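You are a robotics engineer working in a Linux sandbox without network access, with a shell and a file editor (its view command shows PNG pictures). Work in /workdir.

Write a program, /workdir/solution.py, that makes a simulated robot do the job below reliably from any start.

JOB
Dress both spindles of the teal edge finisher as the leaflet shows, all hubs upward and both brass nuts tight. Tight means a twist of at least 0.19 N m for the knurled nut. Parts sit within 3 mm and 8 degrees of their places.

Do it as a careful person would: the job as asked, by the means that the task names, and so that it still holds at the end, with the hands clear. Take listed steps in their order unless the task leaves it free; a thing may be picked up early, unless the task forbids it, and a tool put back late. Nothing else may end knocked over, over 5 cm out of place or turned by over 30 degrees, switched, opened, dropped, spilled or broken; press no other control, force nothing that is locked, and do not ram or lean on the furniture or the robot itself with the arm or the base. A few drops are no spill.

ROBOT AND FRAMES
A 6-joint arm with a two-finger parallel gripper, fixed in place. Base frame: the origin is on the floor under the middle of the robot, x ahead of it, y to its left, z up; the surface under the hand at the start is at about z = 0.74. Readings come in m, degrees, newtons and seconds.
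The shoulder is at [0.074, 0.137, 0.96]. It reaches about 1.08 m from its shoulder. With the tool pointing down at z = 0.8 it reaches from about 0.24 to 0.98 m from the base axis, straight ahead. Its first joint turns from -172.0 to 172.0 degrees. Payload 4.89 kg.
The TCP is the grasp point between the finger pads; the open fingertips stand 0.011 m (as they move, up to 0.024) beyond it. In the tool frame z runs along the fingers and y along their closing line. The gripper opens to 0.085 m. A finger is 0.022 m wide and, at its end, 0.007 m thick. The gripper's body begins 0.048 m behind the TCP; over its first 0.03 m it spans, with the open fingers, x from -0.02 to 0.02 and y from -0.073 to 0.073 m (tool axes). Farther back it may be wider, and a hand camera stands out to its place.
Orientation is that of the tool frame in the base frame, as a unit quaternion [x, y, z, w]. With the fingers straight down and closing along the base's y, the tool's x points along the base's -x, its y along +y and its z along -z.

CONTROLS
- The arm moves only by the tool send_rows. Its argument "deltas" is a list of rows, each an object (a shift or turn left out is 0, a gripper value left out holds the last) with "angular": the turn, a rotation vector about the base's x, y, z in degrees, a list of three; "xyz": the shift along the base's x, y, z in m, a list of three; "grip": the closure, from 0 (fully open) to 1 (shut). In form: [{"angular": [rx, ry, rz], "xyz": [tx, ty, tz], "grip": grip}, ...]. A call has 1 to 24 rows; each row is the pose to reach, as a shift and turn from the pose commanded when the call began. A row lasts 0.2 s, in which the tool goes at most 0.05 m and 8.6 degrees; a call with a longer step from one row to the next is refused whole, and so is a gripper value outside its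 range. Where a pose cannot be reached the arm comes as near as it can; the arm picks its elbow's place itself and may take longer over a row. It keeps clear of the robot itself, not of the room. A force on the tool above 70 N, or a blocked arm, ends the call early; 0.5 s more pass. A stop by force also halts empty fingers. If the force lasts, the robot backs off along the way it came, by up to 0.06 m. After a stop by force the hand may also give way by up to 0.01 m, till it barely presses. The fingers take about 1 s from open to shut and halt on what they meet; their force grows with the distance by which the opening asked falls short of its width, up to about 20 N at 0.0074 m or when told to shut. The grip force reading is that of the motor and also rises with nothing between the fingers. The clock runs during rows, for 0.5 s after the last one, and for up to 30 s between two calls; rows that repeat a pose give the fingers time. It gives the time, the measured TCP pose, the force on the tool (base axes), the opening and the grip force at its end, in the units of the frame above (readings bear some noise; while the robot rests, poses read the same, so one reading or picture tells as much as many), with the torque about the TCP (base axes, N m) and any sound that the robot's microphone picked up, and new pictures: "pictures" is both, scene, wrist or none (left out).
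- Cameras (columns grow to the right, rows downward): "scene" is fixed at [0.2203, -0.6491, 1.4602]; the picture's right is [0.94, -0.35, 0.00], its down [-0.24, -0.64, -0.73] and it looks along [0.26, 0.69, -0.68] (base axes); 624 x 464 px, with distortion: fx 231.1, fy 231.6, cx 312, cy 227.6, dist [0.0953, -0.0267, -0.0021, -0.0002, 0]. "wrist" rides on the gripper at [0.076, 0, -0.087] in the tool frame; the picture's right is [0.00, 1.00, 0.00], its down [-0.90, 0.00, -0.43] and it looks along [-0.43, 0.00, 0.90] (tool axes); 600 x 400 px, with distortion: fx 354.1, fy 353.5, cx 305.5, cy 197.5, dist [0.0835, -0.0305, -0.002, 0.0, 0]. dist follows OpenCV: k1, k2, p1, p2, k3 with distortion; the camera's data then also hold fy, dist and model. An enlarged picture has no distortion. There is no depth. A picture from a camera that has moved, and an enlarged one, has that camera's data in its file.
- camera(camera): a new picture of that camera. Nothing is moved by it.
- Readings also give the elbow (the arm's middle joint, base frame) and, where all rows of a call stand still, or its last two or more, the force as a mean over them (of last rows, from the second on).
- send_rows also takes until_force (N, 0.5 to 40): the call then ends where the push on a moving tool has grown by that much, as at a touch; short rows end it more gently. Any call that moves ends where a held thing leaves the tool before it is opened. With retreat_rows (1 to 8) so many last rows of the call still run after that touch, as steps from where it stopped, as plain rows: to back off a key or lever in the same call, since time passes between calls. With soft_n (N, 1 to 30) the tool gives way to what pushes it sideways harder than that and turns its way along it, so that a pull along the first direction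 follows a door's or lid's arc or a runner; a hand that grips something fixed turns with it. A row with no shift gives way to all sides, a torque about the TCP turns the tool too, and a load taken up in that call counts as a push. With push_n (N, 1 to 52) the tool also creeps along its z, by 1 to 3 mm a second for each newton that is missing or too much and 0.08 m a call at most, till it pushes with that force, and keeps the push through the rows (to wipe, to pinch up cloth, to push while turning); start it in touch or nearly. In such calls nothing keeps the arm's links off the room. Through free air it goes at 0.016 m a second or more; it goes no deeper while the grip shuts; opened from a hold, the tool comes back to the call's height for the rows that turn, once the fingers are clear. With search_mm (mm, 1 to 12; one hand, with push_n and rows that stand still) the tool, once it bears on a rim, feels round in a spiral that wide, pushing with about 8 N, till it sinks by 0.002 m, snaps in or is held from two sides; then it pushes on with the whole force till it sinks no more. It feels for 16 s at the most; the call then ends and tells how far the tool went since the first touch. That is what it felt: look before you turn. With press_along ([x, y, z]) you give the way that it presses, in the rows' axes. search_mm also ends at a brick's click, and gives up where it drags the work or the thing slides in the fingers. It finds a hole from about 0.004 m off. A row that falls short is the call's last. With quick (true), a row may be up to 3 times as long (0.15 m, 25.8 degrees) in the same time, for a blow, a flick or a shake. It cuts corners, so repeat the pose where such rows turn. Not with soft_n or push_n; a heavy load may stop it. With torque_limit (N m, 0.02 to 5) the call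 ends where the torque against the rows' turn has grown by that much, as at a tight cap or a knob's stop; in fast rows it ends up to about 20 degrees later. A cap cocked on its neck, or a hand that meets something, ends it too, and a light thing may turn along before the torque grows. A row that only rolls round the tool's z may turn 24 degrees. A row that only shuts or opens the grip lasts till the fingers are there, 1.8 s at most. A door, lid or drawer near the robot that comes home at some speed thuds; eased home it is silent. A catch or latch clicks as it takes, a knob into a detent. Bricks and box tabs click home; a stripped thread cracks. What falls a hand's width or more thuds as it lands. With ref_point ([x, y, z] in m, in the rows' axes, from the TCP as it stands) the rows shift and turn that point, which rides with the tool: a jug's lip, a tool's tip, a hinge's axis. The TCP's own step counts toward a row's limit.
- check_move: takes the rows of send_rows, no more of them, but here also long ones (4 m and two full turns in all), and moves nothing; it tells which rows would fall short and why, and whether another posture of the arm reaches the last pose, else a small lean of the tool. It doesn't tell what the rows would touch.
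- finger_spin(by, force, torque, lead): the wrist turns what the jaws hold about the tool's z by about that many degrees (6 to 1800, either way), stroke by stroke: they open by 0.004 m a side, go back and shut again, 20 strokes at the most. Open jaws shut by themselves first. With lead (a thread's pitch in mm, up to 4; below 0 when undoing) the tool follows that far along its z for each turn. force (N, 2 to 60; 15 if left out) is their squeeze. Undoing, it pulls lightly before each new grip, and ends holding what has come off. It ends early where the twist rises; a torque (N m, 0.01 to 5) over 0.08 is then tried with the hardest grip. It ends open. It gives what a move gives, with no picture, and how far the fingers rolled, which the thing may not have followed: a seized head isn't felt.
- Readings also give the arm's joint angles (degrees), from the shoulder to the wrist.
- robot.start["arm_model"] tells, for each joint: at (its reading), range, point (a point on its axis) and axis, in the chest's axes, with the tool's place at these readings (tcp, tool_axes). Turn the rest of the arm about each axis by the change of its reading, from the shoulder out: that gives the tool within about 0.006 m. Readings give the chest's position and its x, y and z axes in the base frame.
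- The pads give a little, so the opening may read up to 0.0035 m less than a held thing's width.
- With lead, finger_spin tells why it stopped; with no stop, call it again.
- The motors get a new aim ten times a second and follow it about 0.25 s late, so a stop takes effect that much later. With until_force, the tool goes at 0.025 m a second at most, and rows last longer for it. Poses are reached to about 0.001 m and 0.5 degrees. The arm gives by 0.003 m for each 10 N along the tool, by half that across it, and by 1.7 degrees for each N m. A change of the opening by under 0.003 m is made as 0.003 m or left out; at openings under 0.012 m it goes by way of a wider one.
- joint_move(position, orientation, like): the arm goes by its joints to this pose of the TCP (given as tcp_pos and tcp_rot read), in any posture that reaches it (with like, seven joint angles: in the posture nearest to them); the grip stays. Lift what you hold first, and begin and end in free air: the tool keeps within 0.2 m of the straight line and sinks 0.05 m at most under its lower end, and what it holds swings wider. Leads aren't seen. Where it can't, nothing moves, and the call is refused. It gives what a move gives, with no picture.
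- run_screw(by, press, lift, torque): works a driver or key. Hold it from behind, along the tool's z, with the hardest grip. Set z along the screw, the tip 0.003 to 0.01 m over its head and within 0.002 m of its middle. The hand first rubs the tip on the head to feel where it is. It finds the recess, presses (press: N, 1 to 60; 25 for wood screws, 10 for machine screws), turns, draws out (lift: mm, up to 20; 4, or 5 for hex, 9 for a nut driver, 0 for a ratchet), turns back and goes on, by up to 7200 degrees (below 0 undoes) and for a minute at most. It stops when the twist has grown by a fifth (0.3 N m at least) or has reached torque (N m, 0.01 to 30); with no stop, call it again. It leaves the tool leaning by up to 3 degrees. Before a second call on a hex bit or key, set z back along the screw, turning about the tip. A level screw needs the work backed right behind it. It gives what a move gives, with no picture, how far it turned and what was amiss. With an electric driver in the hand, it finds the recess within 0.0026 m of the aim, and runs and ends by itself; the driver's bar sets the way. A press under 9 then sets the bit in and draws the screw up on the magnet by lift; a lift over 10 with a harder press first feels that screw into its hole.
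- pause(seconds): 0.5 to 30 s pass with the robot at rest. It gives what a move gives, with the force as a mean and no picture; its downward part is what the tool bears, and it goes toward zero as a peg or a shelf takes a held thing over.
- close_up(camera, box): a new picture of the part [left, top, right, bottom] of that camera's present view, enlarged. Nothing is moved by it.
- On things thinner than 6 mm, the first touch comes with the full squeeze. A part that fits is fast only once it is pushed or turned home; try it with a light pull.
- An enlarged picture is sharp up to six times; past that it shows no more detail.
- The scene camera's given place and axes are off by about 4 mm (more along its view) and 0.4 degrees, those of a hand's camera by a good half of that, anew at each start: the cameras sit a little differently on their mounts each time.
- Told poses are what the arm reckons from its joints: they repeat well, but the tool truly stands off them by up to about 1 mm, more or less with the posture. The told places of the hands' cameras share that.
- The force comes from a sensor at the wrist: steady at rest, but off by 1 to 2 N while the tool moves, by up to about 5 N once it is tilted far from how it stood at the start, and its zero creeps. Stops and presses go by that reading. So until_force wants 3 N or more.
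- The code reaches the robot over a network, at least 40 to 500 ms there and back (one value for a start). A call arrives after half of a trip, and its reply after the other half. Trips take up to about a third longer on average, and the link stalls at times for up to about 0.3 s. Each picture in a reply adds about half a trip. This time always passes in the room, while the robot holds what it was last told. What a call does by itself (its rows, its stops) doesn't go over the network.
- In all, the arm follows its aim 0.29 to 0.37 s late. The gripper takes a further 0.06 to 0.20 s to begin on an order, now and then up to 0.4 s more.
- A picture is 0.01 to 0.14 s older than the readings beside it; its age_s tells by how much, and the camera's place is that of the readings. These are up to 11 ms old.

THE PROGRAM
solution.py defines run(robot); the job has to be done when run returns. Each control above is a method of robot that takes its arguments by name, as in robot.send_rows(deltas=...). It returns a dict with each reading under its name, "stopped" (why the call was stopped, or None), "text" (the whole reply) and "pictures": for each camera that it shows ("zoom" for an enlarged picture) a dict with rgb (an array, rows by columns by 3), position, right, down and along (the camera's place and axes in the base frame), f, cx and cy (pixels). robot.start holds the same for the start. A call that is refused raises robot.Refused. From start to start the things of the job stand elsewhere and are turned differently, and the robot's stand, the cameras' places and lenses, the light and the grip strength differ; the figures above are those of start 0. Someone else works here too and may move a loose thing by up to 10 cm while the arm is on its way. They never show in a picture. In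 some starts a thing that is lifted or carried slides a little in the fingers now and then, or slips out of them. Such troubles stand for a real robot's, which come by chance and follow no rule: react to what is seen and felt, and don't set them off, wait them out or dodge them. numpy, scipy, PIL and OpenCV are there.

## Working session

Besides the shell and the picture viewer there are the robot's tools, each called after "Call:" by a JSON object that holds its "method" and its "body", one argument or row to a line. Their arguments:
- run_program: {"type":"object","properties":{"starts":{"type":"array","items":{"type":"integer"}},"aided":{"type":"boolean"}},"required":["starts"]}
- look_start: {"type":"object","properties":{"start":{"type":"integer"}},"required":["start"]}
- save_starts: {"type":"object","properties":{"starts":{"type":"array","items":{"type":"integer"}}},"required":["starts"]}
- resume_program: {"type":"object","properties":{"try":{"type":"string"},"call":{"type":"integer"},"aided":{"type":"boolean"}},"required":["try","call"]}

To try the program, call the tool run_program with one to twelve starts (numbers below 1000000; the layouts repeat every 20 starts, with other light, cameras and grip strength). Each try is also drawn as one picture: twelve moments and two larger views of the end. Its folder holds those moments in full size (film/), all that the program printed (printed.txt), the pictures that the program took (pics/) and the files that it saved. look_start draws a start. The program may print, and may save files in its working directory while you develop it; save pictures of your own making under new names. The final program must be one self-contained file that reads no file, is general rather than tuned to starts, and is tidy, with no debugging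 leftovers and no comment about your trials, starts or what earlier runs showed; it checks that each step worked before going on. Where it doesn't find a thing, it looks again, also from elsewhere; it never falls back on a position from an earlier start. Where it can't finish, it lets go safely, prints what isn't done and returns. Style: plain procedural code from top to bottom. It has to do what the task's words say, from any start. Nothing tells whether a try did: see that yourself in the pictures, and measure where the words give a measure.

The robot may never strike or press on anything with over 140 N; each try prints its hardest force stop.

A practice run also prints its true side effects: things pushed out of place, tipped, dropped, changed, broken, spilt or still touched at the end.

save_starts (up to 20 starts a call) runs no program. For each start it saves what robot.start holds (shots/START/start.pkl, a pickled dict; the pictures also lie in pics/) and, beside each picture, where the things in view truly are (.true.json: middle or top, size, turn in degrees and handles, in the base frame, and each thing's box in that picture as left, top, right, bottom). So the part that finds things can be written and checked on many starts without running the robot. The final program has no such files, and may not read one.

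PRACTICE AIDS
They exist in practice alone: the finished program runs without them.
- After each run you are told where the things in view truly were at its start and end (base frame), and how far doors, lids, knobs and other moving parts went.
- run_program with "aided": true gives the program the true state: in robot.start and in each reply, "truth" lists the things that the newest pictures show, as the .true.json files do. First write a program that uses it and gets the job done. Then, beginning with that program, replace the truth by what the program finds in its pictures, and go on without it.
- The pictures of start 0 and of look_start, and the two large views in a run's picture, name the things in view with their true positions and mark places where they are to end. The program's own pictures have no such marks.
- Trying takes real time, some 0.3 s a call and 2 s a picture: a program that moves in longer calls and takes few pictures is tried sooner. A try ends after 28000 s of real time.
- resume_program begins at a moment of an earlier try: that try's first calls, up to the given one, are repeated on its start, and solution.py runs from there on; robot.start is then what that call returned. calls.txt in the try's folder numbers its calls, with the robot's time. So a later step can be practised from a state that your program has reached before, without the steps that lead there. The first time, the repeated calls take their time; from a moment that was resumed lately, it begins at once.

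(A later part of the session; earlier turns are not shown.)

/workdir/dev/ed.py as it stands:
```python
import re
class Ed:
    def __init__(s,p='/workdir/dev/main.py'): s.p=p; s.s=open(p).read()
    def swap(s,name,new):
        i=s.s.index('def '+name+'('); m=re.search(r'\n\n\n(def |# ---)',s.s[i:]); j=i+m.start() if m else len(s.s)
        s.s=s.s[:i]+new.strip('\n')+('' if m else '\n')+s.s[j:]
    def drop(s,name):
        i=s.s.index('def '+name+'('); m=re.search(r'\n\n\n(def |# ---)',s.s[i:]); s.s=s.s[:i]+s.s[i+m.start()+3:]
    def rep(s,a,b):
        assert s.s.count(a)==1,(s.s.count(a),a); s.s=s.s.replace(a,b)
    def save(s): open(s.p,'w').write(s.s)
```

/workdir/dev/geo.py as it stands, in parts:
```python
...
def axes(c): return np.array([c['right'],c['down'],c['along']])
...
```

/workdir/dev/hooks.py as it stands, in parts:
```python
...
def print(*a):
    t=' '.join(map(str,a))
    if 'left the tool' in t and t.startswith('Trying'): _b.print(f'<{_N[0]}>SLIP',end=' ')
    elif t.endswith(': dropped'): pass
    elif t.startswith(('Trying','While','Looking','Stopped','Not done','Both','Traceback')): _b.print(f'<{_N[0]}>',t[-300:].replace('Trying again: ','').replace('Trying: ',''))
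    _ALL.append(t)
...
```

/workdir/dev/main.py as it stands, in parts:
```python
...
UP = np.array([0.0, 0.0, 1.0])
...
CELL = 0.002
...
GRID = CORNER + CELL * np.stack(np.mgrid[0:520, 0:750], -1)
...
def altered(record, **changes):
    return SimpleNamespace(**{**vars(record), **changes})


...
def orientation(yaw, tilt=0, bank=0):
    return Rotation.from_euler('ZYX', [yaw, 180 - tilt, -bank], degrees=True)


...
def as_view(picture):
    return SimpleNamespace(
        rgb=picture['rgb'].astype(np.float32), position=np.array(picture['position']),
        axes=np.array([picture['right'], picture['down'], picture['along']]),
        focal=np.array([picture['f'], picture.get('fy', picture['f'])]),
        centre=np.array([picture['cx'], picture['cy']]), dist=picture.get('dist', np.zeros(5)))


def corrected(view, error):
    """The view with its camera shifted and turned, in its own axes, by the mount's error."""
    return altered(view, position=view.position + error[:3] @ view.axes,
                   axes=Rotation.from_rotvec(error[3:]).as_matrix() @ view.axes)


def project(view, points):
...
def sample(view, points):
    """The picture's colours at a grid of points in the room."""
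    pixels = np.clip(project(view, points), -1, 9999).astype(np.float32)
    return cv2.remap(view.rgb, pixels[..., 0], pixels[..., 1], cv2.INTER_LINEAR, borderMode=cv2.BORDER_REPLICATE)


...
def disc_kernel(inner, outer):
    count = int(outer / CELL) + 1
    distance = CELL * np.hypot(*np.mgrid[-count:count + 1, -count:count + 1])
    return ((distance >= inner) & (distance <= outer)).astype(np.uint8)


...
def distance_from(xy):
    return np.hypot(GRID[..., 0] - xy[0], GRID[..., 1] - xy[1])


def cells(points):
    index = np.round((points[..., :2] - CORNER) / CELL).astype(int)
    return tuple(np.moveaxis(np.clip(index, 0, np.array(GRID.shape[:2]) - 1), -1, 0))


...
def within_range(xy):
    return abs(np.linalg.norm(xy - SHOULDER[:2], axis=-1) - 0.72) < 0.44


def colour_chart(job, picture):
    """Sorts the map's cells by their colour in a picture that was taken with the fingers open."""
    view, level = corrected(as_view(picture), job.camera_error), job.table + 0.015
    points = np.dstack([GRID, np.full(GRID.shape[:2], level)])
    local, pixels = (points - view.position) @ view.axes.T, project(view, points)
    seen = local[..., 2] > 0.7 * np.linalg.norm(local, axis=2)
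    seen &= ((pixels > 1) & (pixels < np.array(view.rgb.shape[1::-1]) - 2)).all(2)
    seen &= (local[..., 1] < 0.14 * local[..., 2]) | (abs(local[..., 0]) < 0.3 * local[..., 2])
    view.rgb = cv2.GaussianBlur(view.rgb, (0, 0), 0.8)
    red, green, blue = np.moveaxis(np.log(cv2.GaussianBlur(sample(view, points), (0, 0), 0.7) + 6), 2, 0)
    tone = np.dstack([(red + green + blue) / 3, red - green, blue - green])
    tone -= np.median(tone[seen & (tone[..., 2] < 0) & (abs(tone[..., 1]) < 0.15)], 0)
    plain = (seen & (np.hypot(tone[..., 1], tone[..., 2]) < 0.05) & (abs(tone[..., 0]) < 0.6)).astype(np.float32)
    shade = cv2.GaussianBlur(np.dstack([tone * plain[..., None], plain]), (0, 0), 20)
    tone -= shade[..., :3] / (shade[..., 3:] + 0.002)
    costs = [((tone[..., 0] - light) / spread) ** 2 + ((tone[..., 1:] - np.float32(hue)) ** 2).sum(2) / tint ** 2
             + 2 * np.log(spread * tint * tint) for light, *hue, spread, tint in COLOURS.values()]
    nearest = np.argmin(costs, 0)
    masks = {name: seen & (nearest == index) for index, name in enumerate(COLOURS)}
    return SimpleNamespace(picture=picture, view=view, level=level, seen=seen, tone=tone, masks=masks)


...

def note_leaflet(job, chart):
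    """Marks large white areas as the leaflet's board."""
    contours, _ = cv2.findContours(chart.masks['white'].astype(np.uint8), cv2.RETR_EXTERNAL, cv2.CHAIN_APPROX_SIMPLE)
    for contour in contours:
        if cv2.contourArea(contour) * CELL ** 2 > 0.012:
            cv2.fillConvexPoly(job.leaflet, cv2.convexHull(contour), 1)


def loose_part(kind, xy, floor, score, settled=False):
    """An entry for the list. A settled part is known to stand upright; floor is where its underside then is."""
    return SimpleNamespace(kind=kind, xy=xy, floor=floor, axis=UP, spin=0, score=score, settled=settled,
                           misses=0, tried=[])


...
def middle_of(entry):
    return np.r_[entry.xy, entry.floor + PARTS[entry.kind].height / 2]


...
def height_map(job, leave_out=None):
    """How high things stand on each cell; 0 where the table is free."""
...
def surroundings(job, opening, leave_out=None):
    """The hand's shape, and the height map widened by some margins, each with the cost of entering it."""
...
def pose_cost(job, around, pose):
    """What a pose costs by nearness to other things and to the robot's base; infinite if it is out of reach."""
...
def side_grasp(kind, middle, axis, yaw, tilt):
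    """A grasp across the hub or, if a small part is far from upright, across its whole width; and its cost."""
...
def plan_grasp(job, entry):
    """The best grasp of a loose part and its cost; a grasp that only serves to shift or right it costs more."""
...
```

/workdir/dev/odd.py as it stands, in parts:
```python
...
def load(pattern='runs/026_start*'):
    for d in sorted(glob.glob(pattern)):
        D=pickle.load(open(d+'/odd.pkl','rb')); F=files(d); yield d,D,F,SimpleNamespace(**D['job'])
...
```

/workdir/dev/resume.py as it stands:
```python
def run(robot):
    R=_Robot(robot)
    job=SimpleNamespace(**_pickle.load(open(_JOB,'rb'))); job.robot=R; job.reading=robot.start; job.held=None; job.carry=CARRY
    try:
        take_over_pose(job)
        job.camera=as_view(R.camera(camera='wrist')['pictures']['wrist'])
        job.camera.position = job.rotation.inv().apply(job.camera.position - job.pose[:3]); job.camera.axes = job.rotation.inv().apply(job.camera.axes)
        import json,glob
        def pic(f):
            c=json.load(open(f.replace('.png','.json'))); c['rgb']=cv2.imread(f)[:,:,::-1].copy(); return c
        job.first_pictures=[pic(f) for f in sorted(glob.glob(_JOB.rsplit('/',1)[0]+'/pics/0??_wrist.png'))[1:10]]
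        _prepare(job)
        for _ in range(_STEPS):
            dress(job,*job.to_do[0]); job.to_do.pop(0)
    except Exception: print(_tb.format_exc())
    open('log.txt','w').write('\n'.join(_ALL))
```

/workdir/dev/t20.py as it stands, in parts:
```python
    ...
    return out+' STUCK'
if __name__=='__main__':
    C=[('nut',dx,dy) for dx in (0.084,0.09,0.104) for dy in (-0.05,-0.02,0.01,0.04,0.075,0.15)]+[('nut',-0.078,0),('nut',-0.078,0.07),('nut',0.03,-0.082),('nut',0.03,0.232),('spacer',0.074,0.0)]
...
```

```bash
cd /workdir; ls runs/040_start5012/*.pkl; cat > dev/t22.py <<'E'
import sys,glob,pickle,time; sys.path.insert(0,'dev')
from main import *
f=sorted(glob.glob('runs/040_start5012/job_*.pkl'),key=lambda f:int(f.split('_')[-1][:-4]))[-1]
job=SimpleNamespace(**pickle.load(open(f,'rb'))); print(job.dressed,job.spindles)
for xy in ([0.846,0.0481],[0.846,0.0],[0.841,0.1033],[0.841,0.165]):
    e=loose_part('spacer',np.array(xy),job.table,0.9); job.loose=[e]
    print(xy,plan_grasp(job,e)[0])
    hand,fore,m=surroundings(job,0.038,e.xy)
    for turn,tilt in ((0,0),(-175,0),(-165,10),(0,-10),(0,-20),(0,-30)):
        c,g=side_grasp('spacer',middle_of(e),UP,turn,tilt); p=g.pose
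        pts=p[:3]+orientation(*p[3:]).apply(hand); bad=m[0][0][cells(pts)]>pts[:,2]
        print('  ',turn,tilt,pose_cost(job,(hand,fore,m),p),bad.sum(),np.round(hand[bad][:3],3).tolist(),np.round(pts[bad][:3],3).tolist())
h=height_map(job); cv2.imwrite('dev/a.png',cv2.applyColorMap(np.clip((h-0.72)*1000,0,255).astype(np.uint8)[::-1,::-1],cv2.COLORMAP_JET))
E
python3 dev/t22.py
```

```text
runs/040_start5012/job.pkl
runs/040_start5012/job_109.pkl
runs/040_start5012/job_219.pkl
runs/040_start5012/job_333.pkl
runs/040_start5012/job_357.pkl
runs/040_start5012/job_42.pkl
runs/040_start5012/job_465.pkl
runs/040_start5012/job_556.pkl
{'left': ['flange', 'bristle wheel', 'burnisher'], 'right': ['flange', 'cotton wheel', 'felt wheel']} {'left': array([0.76755146, 0.07505811]), 'right': array([ 0.76754789, -0.07505949])}
[0.846, 0.0481] 3385.0
   0 0 3385.0 7 [[0.018, -0.043, -0.009], [0.018, 0.043, -0.009], [0.02, -0.054, -0.022]] [[0.828, 0.005, 0.774], [0.828, 0.091, 0.774], [0.826, -0.006, 0.787]]
   -175 0 3385.0 3 [[-0.018, -0.043, -0.009], [-0.02, -0.054, -0.022], [-0.06, -0.018, -0.08]] [[0.824, 0.089, 0.774], [0.821, 0.1, 0.787], [0.785, 0.061, 0.845]]
   -165 10 3385.0 2 [[-0.018, -0.043, -0.009], [-0.02, -0.054, -0.022]] [[0.823, 0.087, 0.778], [0.821, 0.097, 0.792]]
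   0 -10 3385.0 2 [[0.08, 0.018, -0.08], [0.092, 0.018, -0.08]] [[0.785, 0.066, 0.859], [0.774, 0.066, 0.862]]
   0 -20 inf 0 [] []
   0 -30 inf 5 [[-0.02, 0.054, -0.022], [-0.02, 0.073, -0.048], [-0.032, 0.055, -0.175]] [[0.881, 0.102, 0.776], [0.894, 0.121, 0.799], [0.968, 0.104, 0.903]]
[0.846, 0.0] 195.0
   0 0 3385.0 4 [[0.018, -0.043, -0.009], [0.018, 0.043, -0.009], [0.02, -0.054, -0.022]] [[0.828, -0.043, 0.774], [0.828, 0.043, 0.774], [0.826, -0.054, 0.787]]
   -175 0 3385.0 2 [[-0.018, -0.043, -0.009], [-0.02, -0.054, -0.022]] [[0.824, 0.041, 0.774], [0.821, 0.052, 0.787]]
   -165 10 3385.0 2 [[-0.018, -0.043, -0.009], [-0.02, -0.054, -0.022]] [[0.823, 0.038, 0.778], [0.821, 0.049, 0.792]]
   0 -10 85.0 0 [] []
   0 -20 inf 0 [] []
   0 -30 inf 0 [] []
[0.841, 0.1033] 3385.0
   0 0 3385.0 7 [[0.012, -0.031, 0.003], [0.012, 0.031, 0.003], [0.018, -0.043, -0.009]] [[0.829, 0.072, 0.762], [0.829, 0.134, 0.762], [0.823, 0.06, 0.774]]
   -175 0 3385.0 8 [[-0.011, -0.019, 0.023], [-0.011, -0.026, 0.023], [-0.012, -0.031, 0.003]] [[0.828, 0.121, 0.742], [0.828, 0.128, 0.742], [0.826, 0.133, 0.762]]
   -165 10 3385.0 12 [[-0.011, -0.019, 0.023], [-0.011, -0.026, 0.023], [-0.012, -0.031, 0.003]] [[0.826, 0.119, 0.746], [0.824, 0.126, 0.746], [0.825, 0.131, 0.766]]
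   0 -10 3385.0 4 [[-0.06, 0.0, -0.08], [-0.06, 0.018, -0.08], [0.08, -0.018, -0.08]] [[0.918, 0.103, 0.835], [0.918, 0.121, 0.835], [0.78, 0.085, 0.859]]
   0 -20 inf 8 [[0.011, -0.019, 0.023], [0.011, 0.019, 0.023], [0.011, -0.026, 0.023]] [[0.826, 0.084, 0.749], [0.826, 0.122, 0.749], [0.826, 0.077, 0.749]]
   0 -30 inf 65 [[0.011, -0.019, 0.023], [0.011, 0.019, 0.023], [0.011, -0.026, 0.023]] [[0.826, 0.084, 0.753], [0.826, 0.122, 0.753], [0.826, 0.077, 0.753]]
[0.841, 0.165] 3385.0
   0 0 3385.0 5 [[-0.011, 0.019, 0.023], [-0.011, 0.026, 0.023], [0.012, -0.031, 0.003]] [[0.852, 0.184, 0.742], [0.852, 0.191, 0.742], [0.829, 0.134, 0.762]]
   -175 0 3385.0 8 [[-0.018, 0.043, -0.009], [-0.02, 0.054, -0.022], [0.08, -0.018, -0.08]] [[0.827, 0.121, 0.774], [0.826, 0.109, 0.787], [0.919, 0.19, 0.845]]
   -165 10 3385.0 13 [[0.011, 0.026, 0.023], [0.012, 0.031, 0.003], [0.018, 0.043, -0.009]] [[0.859, 0.143, 0.742], [0.864, 0.139, 0.761], [0.875, 0.13, 0.772]]
   0 -10 3385.0 8 [[-0.011, 0.019, 0.023], [-0.011, 0.026, 0.023], [-0.012, 0.031, 0.003]] [[0.852, 0.184, 0.742], [0.852, 0.191, 0.742], [0.857, 0.196, 0.761]]
   0 -20 inf 15 [[-0.018, 0.043, -0.009], [-0.02, 0.054, -0.022], [-0.06, -0.018, -0.08]] [[0.864, 0.208, 0.77], [0.871, 0.219, 0.781], [0.928, 0.147, 0.822]]
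   0 -30 inf 114 [[-0.012, 0.031, 0.003], [-0.018, -0.043, -0.009], [-0.018, 0.043, -0.009]] [[0.856, 0.196, 0.759], [0.867, 0.122, 0.766], [0.867, 0.208, 0.766]]
```

```bash
cd /workdir; cat > dev/slips.py <<'E'
import glob,re,pickle,sys,numpy as np
rows=[]
for f in sorted(glob.glob('runs/0*_start*/log.txt')):
    n=int(f.split('/')[1][:3])
    if n<int(sys.argv[1]): continue
    t=open(f).read()
    if 'DROPPED' in t: continue
    m=re.search(r'spindles \((\[.*?\]), (\[.*?\])\)',t)
    if not m: continue
    mid=(np.array(eval(m[1]))+np.array(eval(m[2])))/2
    L=t.split('\n'); kind='?'
    for i,l in enumerate(L):
        if l.startswith('====='): kind=' '.join(l.split()[1:-4])
        m=re.search(r'p=(\[.*?\]).*stopped in row (\d+): the held thing left',l)
        if m:
            p=np.array(eval(m[1])); nxt=next((x for x in L[i:] if 'find_part' in x or 'height_on_spindle' in x and 'None' not in x),'')
            q=re.search(r'xy=(\[.*?\]), floor=([\d.]+), axis=(\[.*?\])',nxt)
            s=f"{f[5:18]:14s}{kind:20s} r{m[2]:>2} {p[0]-mid[0]:5.2f} {p[1]-mid[1]:5.2f} z{p[2]-0.74:.2f}"
            if q: s+=f" mv {np.linalg.norm(np.array(eval(q[1]))-p[:2]):.2f} f{float(q[2])-0.74:.2f} a{eval(q[3])[2]:.1f}"
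            rows.append(s)
print(len(rows)); print('\n'.join(rows))
E
python3 dev/slips.py 27
```

```text
40
027_start200/ ?                    r 9 -0.04  0.27 z0.22
032_start203/ ?                    r 8 -0.14  0.21 z0.22
033_start304/ flange left          r 6  0.00  0.07 z0.14
033_start304/ cotton wheel right   r 8  0.11 -0.46 z0.22 mv 0.00 f-0.00 a1.0
033_start307/ cotton wheel right   r 7 -0.07 -0.32 z0.09 mv 0.01 f-0.00 a1.0
033_start307/ cotton wheel right   r 5 -0.03 -0.18 z0.23 mv 0.07 f-0.00 a1.0
033_start307/ spacer right         r 6 -0.04 -0.25 z0.22 mv 0.02 f-0.00 a1.0
033_start308/ flange left          r 5 -0.02  0.29 z0.14 mv 0.00 f-0.00 a1.0
033_start308/ flange right         r 6  0.09 -0.42 z0.16 mv 0.00 f-0.00 a1.0
033_start308/ nut right            r 7 -0.11 -0.15 z0.18 mv 0.01 f-0.00 a1.0
033_start308/ nut right            r 9 -0.11 -0.17 z0.22 mv 0.02 f-0.00 a1.0
034_start311/ nut right            r23 -0.16  0.03 z0.22 mv 0.01 f-0.00 a1.0
035_start1020 bristle wheel left   r 7  0.08  0.24 z0.20 mv 0.01 f-0.00 a1.0
035_start1020 bristle wheel left   r 5  0.08  0.25 z0.14 mv 0.00 f-0.00 a1.0
035_start1020 nut right            r 6 -0.03  0.43 z0.17 mv 0.13 f-0.00 a-1.0
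035_start1424 burnisher left       r 5  0.00  0.37 z0.13 mv 0.00 f-0.00 a1.0
035_start1424 cotton wheel right   r 7  0.11 -0.46 z0.18 mv 0.00 f-0.00 a1.0
035_start1424 nut left             r 7 -0.12 -0.17 z0.19 mv 0.40 f-0.00 a1.0
035_start1424 nut right            r 4 -0.04 -0.13 z0.23 mv 0.08 f-0.00 a1.0
035_start1525 flange left          r 8 -0.20 -0.04 z0.21 mv 0.01 f-0.00 a1.0
035_start1525 cotton wheel right   r 9 -0.20 -0.19 z0.22 mv 0.00 f-0.00 a1.0
035_start1525 nut left             r 7  0.00  0.44 z0.20 mv 0.71 f-0.00 a1.0
035_start1727 flange right         r 9  0.00  0.43 z0.22 mv 0.00 f-0.00 a1.0
035_start1727 burnisher left       r 8 -0.15  0.16 z0.20 mv 0.01 f-0.00 a1.0
035_start1727 cotton wheel right   r 7  0.13 -0.43 z0.20 mv 0.01 f-0.00 a1.0
035_start1727 spacer right         r 4 -0.08 -0.46 z0.11 mv 0.00 f-0.00 a1.0
035_start2030 flange left          r 8 -0.13  0.33 z0.20 mv 0.00 f-0.00 a1.0
039_start4002 felt wheel right     r 7  0.15 -0.19 z0.19 mv 0.00 f-0.00 a1.0
039_start4003 burnisher left       r 7 -0.16  0.20 z0.20 mv 0.01 f-0.00 a1.0
039_start4003 cotton wheel right   r 6 -0.00 -0.24 z0.16 mv 0.00 f-0.00 a1.0
039_start4003 spacer right         r 4 -0.22 -0.13 z0.12 mv 0.00 f-0.00 a1.0
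039_start4003 spacer right         r 4 -0.22 -0.13 z0.12 mv 0.01 f0.00 a1.0
039_start4007 flange left          r 5 -0.02  0.08 z0.22 mv 0.15 f-0.00 a1.0
039_start4007 flange left          r 8 -0.17  0.06 z0.22 mv 0.00 f-0.00 a1.0
039_start4007 cotton wheel right   r13 -0.06 -0.33 z0.07 mv 0.01 f-0.00 a1.0
039_start4011 flange right         r14 -0.00 -0.08 z0.22
039_start4011 bristle wheel left   r 6 -0.05  0.35 z0.17 mv 0.00 f-0.00 a1.0
039_start4011 nut left             r 8 -0.17 -0.07 z0.10 mv 0.04 f-0.00 a-1.0
039_start4011 nut right            r 8 -0.16  0.03 z0.10 mv 0.06 f-0.00 a-1.0
039_start4011 nut right            r 9 -0.19  0.08 z0.23 mv 0.22 f-0.00 a-1.0
```

```bash
cd /workdir; cat > dev/t23.py <<'E'
import sys,glob,pickle,json; sys.path.insert(0,'dev')
from main import *
out=[]
for d in sys.argv[1:]:
    job=SimpleNamespace(**pickle.load(open(d+'/job.pkl','rb')))
    def pic(f):
        c=json.load(open(f.replace('.png','.json'))); c['rgb']=cv2.imread(f)[:,:,::-1].copy(); return c
    acc=np.zeros(GRID.shape[:2]+(3,)); best=np.full(GRID.shape[:2],9.)
    for f in sorted(glob.glob(d+'/pics/0??_wrist.png'))[1:10]:
        ch=colour_chart(job,pic(f)); dist=np.where(ch.seen,distance_from(ch.view.position),9)
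        img=sample(ch.view,np.dstack([GRID,np.full(GRID.shape[:2],job.table)])); m=dist<best; acc[m]=img[m]; best[m]=dist[m]
    img=np.ascontiguousarray(np.clip(acc*1.3,0,255).astype(np.uint8)[:,:,::-1])
    cs,_=cv2.findContours(job.leaflet,cv2.RETR_EXTERNAL,cv2.CHAIN_APPROX_SIMPLE); cv2.drawContours(img,cs,-1,(0,0,255),1)
    out.append(img[::-1,::-1][:400,:600])
rows=[np.hstack(out[i:i+2]) for i in range(0,len(out),2)]
cv2.imwrite('dev/a.png',np.vstack(rows))
E
python3 dev/t23.py runs/040_start5012 runs/040_start5007 runs/040_start5019 runs/040_start5008
```

```text
(no output)
```

View /workdir/dev/a.png

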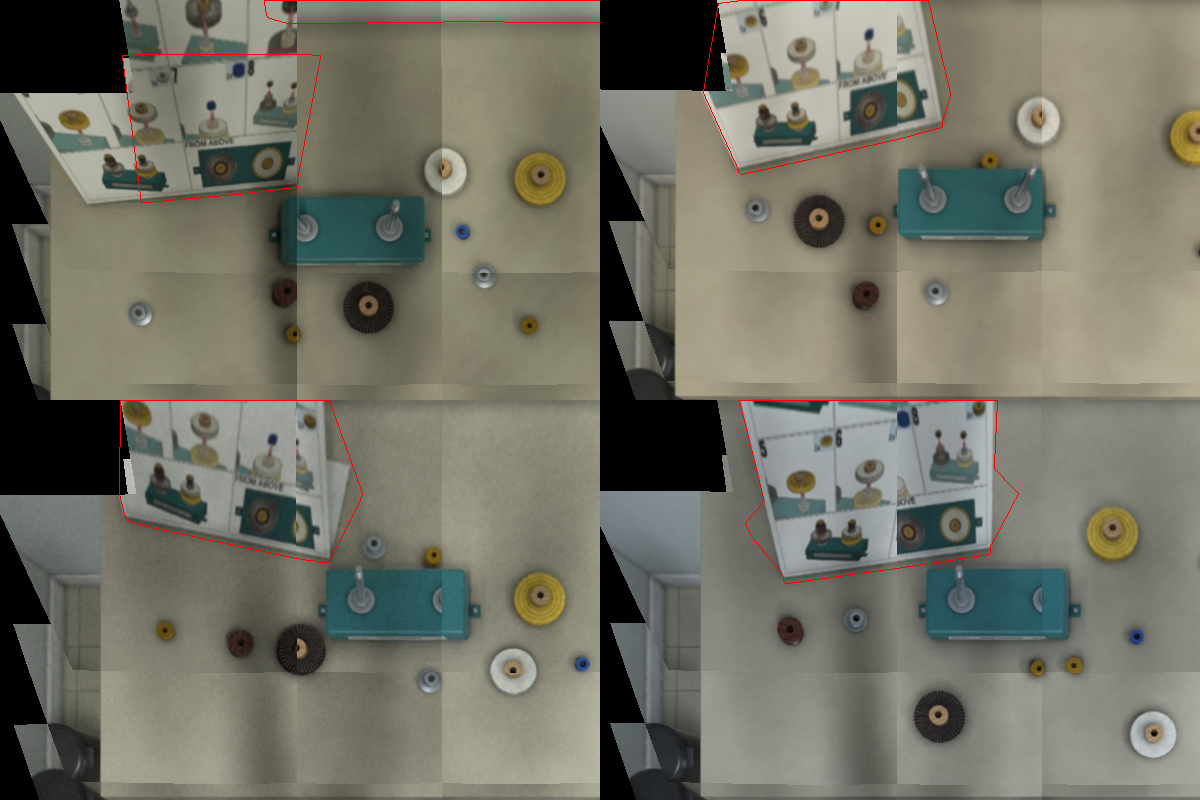

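```bash
cd /workdir; ls shots | head -30; python3 - <<'E'
import json,glob
for s in range(20):
    for f in glob.glob(f'shots/{s}/pics/*scene.true.json'):
        t=json.load(open(f)); t=t if isinstance(t,list) else t.get('things',t)
        for x in t:
            if x['name']=='leaflet': print(s,{k:v for k,v in x.items() if k not in('name','box')})
E
```

```text
0
1
10
11
12
13
14
15
16
17
18
19
2
3
4
5
6
7
8
9
```

```bash
cd /workdir; ls shots/0 shots/0/pics; head -c 700 shots/0/pics/*scene*true.json; grep -l leaflet shots/*/pics/*true.json | wc -l; grep -h -o '"name": "leaflet[^}]*}' shots/*/pics/*true.json | head -3
```

```text
shots/0:
pics
start.pkl

shots/0/pics:
000_scene.json
000_scene.png
000_scene.true.json
000_wrist.json
000_wrist.png
000_wrist.true.json
{"time_s": 0.0, "things": [{"name": "steel flange", "centre": [0.669, 0.329, 0.747], "size": [0.048, 0.048, 0.014], "yaw": 99.0, "tilt": 0, "foot_top_z": [0.74, 0.754], "box": [322, 189, 331, 195]}, {"name": "bristle wheel", "centre": [0.793, 0.29, 0.755], "size": [0.1, 0.1, 0.03], "yaw": 97.0, "tilt": 0, "foot_top_z": [0.74, 0.77], "box": [341, 184, 359, 197]}, {"name": "grooved burnisher", "centre": [0.508, 0.22, 0.754], "size": [0.048, 0.048, 0.028], "yaw": -126.0, "tilt": 0, "foot_top_z": [0.74, 0.768], "box": [301, 203, 310, 213]}, {"name": "steel flange", "centre": [0.862, 0.05, 0.747], "size": [0.048, 0.048, 0.014], "yaw": 63.0, "tilt": 0, "foot_top_z": [0.74, 0.754], "box": [381, 2110
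```

```bash
cd /workdir; grep -h -o "('leaflet[^)]*)" runs/040*/log.txt | sort | uniq -c | head -3; cat > dev/t24.py <<'E'
import sys,glob,pickle,json; sys.path.insert(0,'dev')
from main import *
out=[]
ds=[d for p in sys.argv[1:] for d in sorted(glob.glob(f'runs/{p}_*')) if glob.glob(d+'/job.pkl')]
for d in ds:
    job=SimpleNamespace(**pickle.load(open(d+'/job.pkl','rb')))
    def pic(f):
        c=json.load(open(f.replace('.png','.json'))); c['rgb']=cv2.imread(f)[:,:,::-1].copy(); return c
    acc=np.zeros(GRID.shape[:2]+(3,)); best=np.full(GRID.shape[:2],9.)
    for f in sorted(glob.glob(d+'/pics/0??_wrist.png'))[7:10]:
        view=corrected(as_view(pic(f)),job.camera_error); pts=np.dstack([GRID,np.full(GRID.shape[:2],job.table)])
        px=project(view,pts); seen=((px>1)&(px<[598,398])).all(2)&((pts-view.position)@view.axes[2]>0.2)
        dist=np.where(seen,distance_from(view.position),9); img=sample(view,pts); m=dist<best; acc[m]=img[m]; best[m]=dist[m]
    img=np.ascontiguousarray(np.clip(acc*1.3,0,255).astype(np.uint8)[:,:,::-1])
    cs,_=cv2.findContours(job.leaflet,cv2.RETR_EXTERNAL,cv2.CHAIN_APPROX_SIMPLE); cv2.drawContours(img,cs,-1,(0,0,255),3)
    t=cv2.resize(np.ascontiguousarray(img[::-1,::-1][:300,:510]),(204,120),interpolation=cv2.INTER_AREA); cv2.putText(t,d.split('start')[1],(150,115),0,0.45,(0,0,0)); out.append(t)
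while len(out)%7: out.append(out[0]*0)
cv2.imwrite('dev/a.png',np.vstack([np.hstack(out[i:i+7]) for i in range(0,len(out),7)]))
E
python3 dev/t24.py 033 034 035 039 040
```

```text
(no output)
```

View /workdir/dev/a.png

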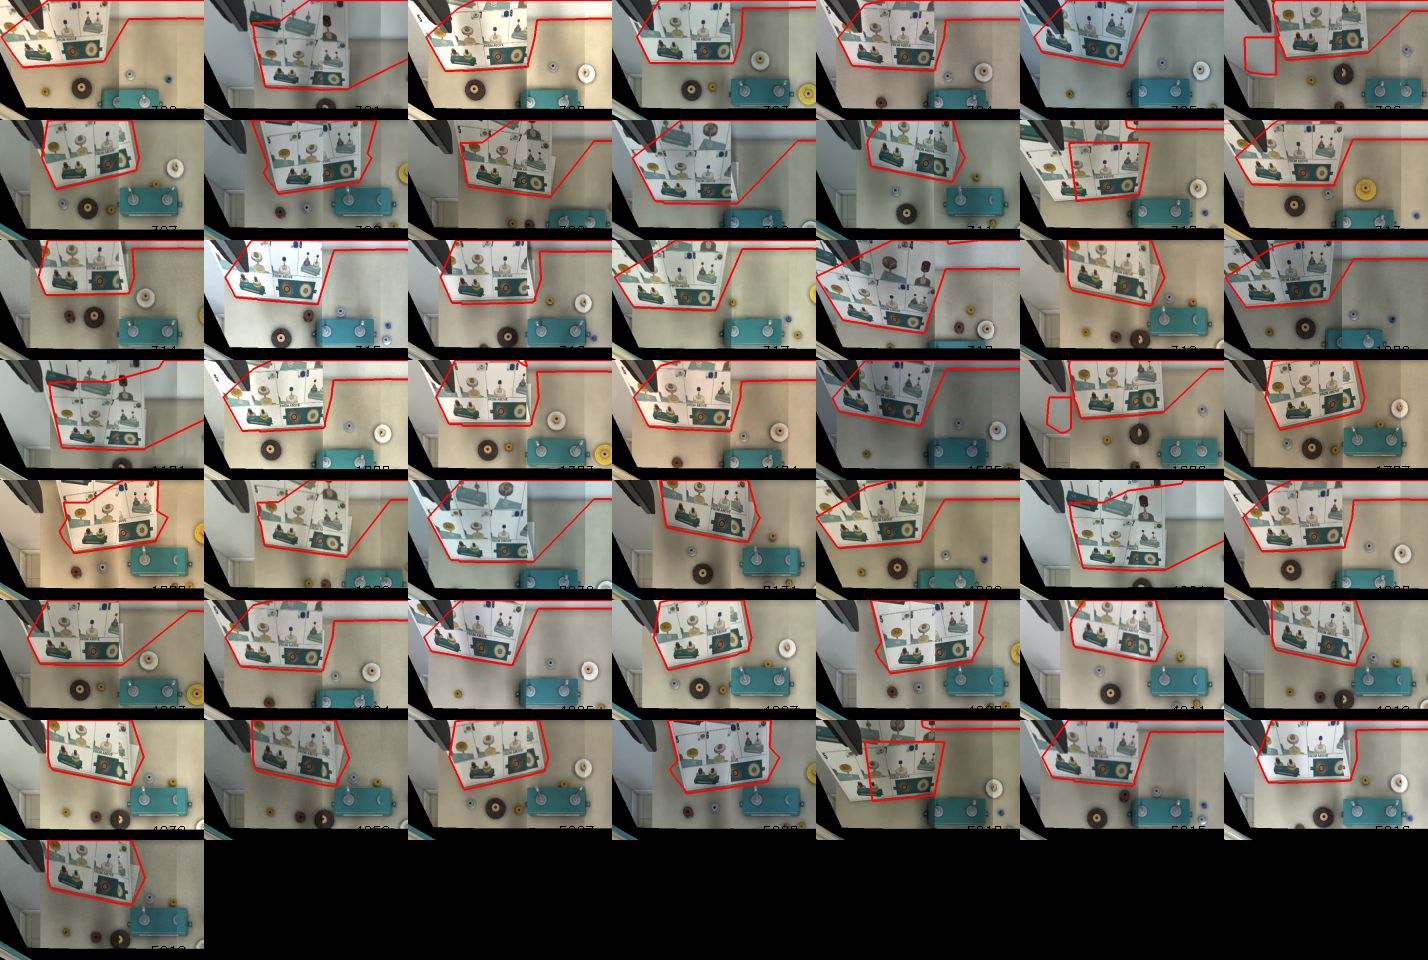

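```bash
cd /workdir; cat > dev/t25.py <<'E'
import sys,glob,pickle,json; sys.path.insert(0,'dev')
from main import *
from multiprocessing import Pool
def pic(f):
    c=json.load(open(f.replace('.png','.json'))); c['rgb']=cv2.imread(f)[:,:,::-1].copy(); return c
def raw(job,picture):
    view, level = corrected(as_view(picture), job.camera_error), job.table + 0.015
    points = np.dstack([GRID, np.full(GRID.shape[:2], level)])
    local, pixels = (points - view.position) @ view.axes.T, project(view, points)
    seen = local[..., 2] > 0.7 * np.linalg.norm(local, axis=2)
    seen &= ((pixels > 1) & (pixels < np.array(view.rgb.shape[1::-1]) - 2)).all(2)
    seen &= (local[..., 1] < 0.14 * local[..., 2]) | (abs(local[..., 0]) < 0.3 * local[..., 2])
    view.rgb = cv2.GaussianBlur(view.rgb, (0, 0), 0.8)
    red, green, blue = np.moveaxis(np.log(cv2.GaussianBlur(sample(view, points), (0, 0), 0.7) + 6), 2, 0)
    return np.dstack([(red + green + blue) / 3, red - green, blue - green]),seen
def work(d):
    cv2.setNumThreads(1)
    job=SimpleNamespace(**pickle.load(open(d+'/job.pkl','rb'))); res=[]
    fs=sorted(glob.glob(d+'/pics/*_wrist.png'),key=lambda f:int(f.split('/')[-1].split('_')[0]))[1:]
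    T=[raw(job,pic(f)) for f in fs[:22]]
    ref=np.median(T[4][0][T[4][1]&(GRID[...,0]>0.55)&(GRID[...,0]<0.8)],0)
    for i,(t,s) in enumerate(T):
        old=np.median(t[s&(t[...,2]<0)&(abs(t[...,1])<0.15)],0)
        r=[old]
        for q in (15,25,35):
            ts=t[s&within_range(GRID)]; r.append(np.median(ts[abs(ts[:,2]-np.percentile(ts[:,2],q))<0.03],0))
        res.append((d[5:],i,[x-ref for x in r]))
    return ref,res
if __name__=='__main__':
    ds=[d for p in sys.argv[1:] for d in sorted(glob.glob(f'runs/{p}_*')) if glob.glob(d+'/job.pkl')]
    R=Pool(2).map(work,ds,1)
    print('ref range',np.min([r[0] for r in R],0),np.max([r[0] for r in R],0))
    for k in range(4):
        E=sorted(((round(float(np.hypot(*e[k][1:])),3),round(float(e[k][0]),2),d,i) for _,res in R for d,i,e in res),reverse=True)
        print(k,len(E),sum(e[0]>0.03 for e in E),E[:8])
E
time python3 dev/t25.py 033 034 035 039 040
```

```text
ref range [ 4.4437037  -0.07942128 -0.2297647 ] [ 5.0926237   0.12937856 -0.02365661]
0 1018 9 [(0.079, 0.16, '039_start4001', 8), (0.074, 0.04, '035_start1121', 8), (0.072, 0.21, '035_start1929', 8), (0.071, 0.15, '033_start301', 8), (0.071, 0.03, '033_start309', 8), (0.065, 0.02, '034_start312', 8), (0.063, 0.03, '040_start5012', 8), (0.063, 0.0, '040_start5012', 19)]
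1 1018 0 [(0.018, -0.08, '039_start4004', 12), (0.018, -0.08, '035_start1424', 12), (0.017, 0.02, '033_start300', 17), (0.017, -0.06, '039_start4004', 18), (0.017, -0.08, '035_start1424', 21), (0.016, 0.01, '035_start1424', 8), (0.016, -0.03, '039_start4004', 8), (0.016, -0.25, '035_start1828', 13)]
2 1018 0 [(0.018, -0.08, '039_start4004', 12), (0.018, -0.08, '035_start1424', 12), (0.017, 0.02, '033_start300', 17), (0.017, -0.06, '039_start4004', 18), (0.017, -0.08, '035_start1424', 21), (0.016, 0.01, '035_start1424', 8), (0.016, -0.25, '035_start1828', 13), (0.015, -0.03, '039_start4004', 8)]
3 1018 3 [(0.083, 0.17, '039_start4001', 8), (0.081, 0.07, '035_start1121', 8), (0.08, 0.19, '033_start301', 8), (0.018, -0.08, '039_start4004', 12), (0.018, -0.08, '035_start1424', 12), (0.017, 0.02, '033_start300', 17), (0.017, -0.07, '039_start4004', 18), (0.017, -0.08, '035_start1424', 21)]
real	0m59.086s
user	1m42.130s
sys	0m10.242s
```

```bash
cd /workdir; cat > /tmp/e.py <<'E'
import sys; sys.path.insert(0,'dev')
from ed import Ed
e=Ed()
e.rep('''    tone -= np.median(tone[seen & (tone[..., 2] < 0) & (abs(tone[..., 1]) < 0.15)], 0)
''','''    near = tone[seen & within_range(GRID)]  # the table is yellower than the leaflet and the wall
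    tone -= np.median(near[abs(near[:, 2] - np.percentile(near[:, 2], 22, method='nearest')) < 0.03], 0)
''')
e.swap('note_leaflet','''
def note_leaflet(job, chart):
    """Marks large white areas, with the pictures within them, as the leaflet's board."""
    contours, _ = cv2.findContours(chart.masks['white'].astype(np.uint8), cv2.RETR_EXTERNAL, cv2.CHAIN_APPROX_SIMPLE)
    for contour in contours:
        if cv2.contourArea(cv2.convexHull(contour)) * CELL ** 2 > 0.012:
            cv2.fillPoly(job.leaflet, [contour], 1)
    job.leaflet = cv2.morphologyEx(job.leaflet, cv2.MORPH_CLOSE, disc_kernel(0, 0.07))
''')
e.save()
s=open('dev/t24.py').read()
s=s.replace("    acc=np.zeros","    job.leaflet[:]=0\n    for f in sorted(glob.glob(d+'/pics/0??_wrist.png'))[1:10]: note_leaflet(job,colour_chart(altered(job,camera_error=np.zeros(6),table=0.74),pic(f)))\n    acc=np.zeros").replace("RETR_EXTERNAL","RETR_LIST")
open('dev/t26.py','w').write(s)
E
python3 /tmp/e.py; time python3 dev/t26.py 033 034 035 039 040
```

```text
real	2m29.862s
user	2m25.657s
sys	0m5.310s
```

View /workdir/dev/a.png

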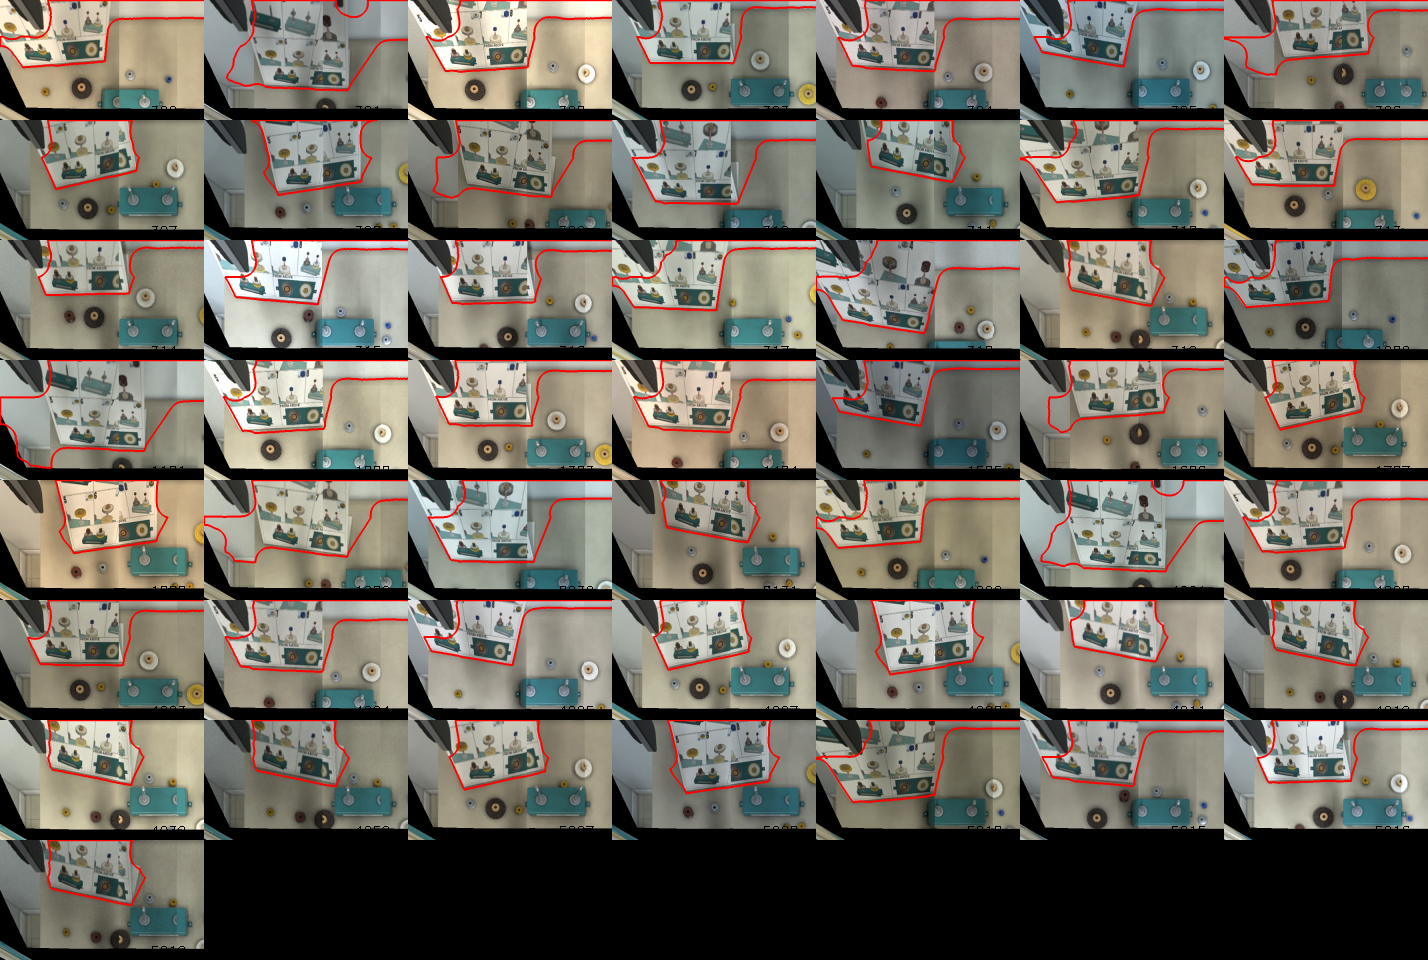

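```bash
cd /workdir; python3 - <<'E'
import glob,re,collections
S=collections.defaultdict(list)
for f in sorted(glob.glob('runs/0*/log.txt')):
    for m in re.finditer(r'fit_pose \((.*?)\) -> \(([-\d.]+), (\[.*?\]), (\[.*?\])',open(f).read()):
        p=eval(m[3])
        if p[2]>0.85: S[m[1],f[5:8]].append((round(float(m[2]),2),round(p[2],3),round(eval(m[4])[2],1)))
for k in sorted(S): print(k,sorted(set(S[k]),reverse=True)[:14])
E
```

```text
('burnisher', '040') [(0.16, 0.886, 1.0)]
('felt wheel', '031') [(0.48, 0.899, 0.6), (0.19, 0.859, -1.0)]
('flange', '040') [(0.16, 0.873, 1.0), (0.16, 0.873, -1.0), (0.14, 0.884, -1.0), (0.13, 0.881, -1.0)]
('nut', '040') [(0.76, 0.88, 1.0), (0.75, 0.88, 1.0), (0.75, 0.879, 1.0), (0.73, 0.881, 1.0), (0.7, 0.881, 1.0), (0.69, 0.881, 1.0), (0.6, 0.881, 1.0), (0.59, 0.881, 1.0), (0.58, 0.881, 1.0), (0.54, 0.871, 1.0), (0.54, 0.87, 1.0), (0.54, 0.869, 1.0), (0.53, 0.87, 1.0), (0.3, 0.886, -1.0)]
('spacer', '040') [(0.16, 0.91, 0.9), (0.16, 0.886, 0.3), (0.16, 0.886, -0.4), (0.15, 0.907, -0.9), (0.15, 0.896, -0.9), (0.15, 0.886, 0.4), (0.14, 0.905, 0.9)]
```

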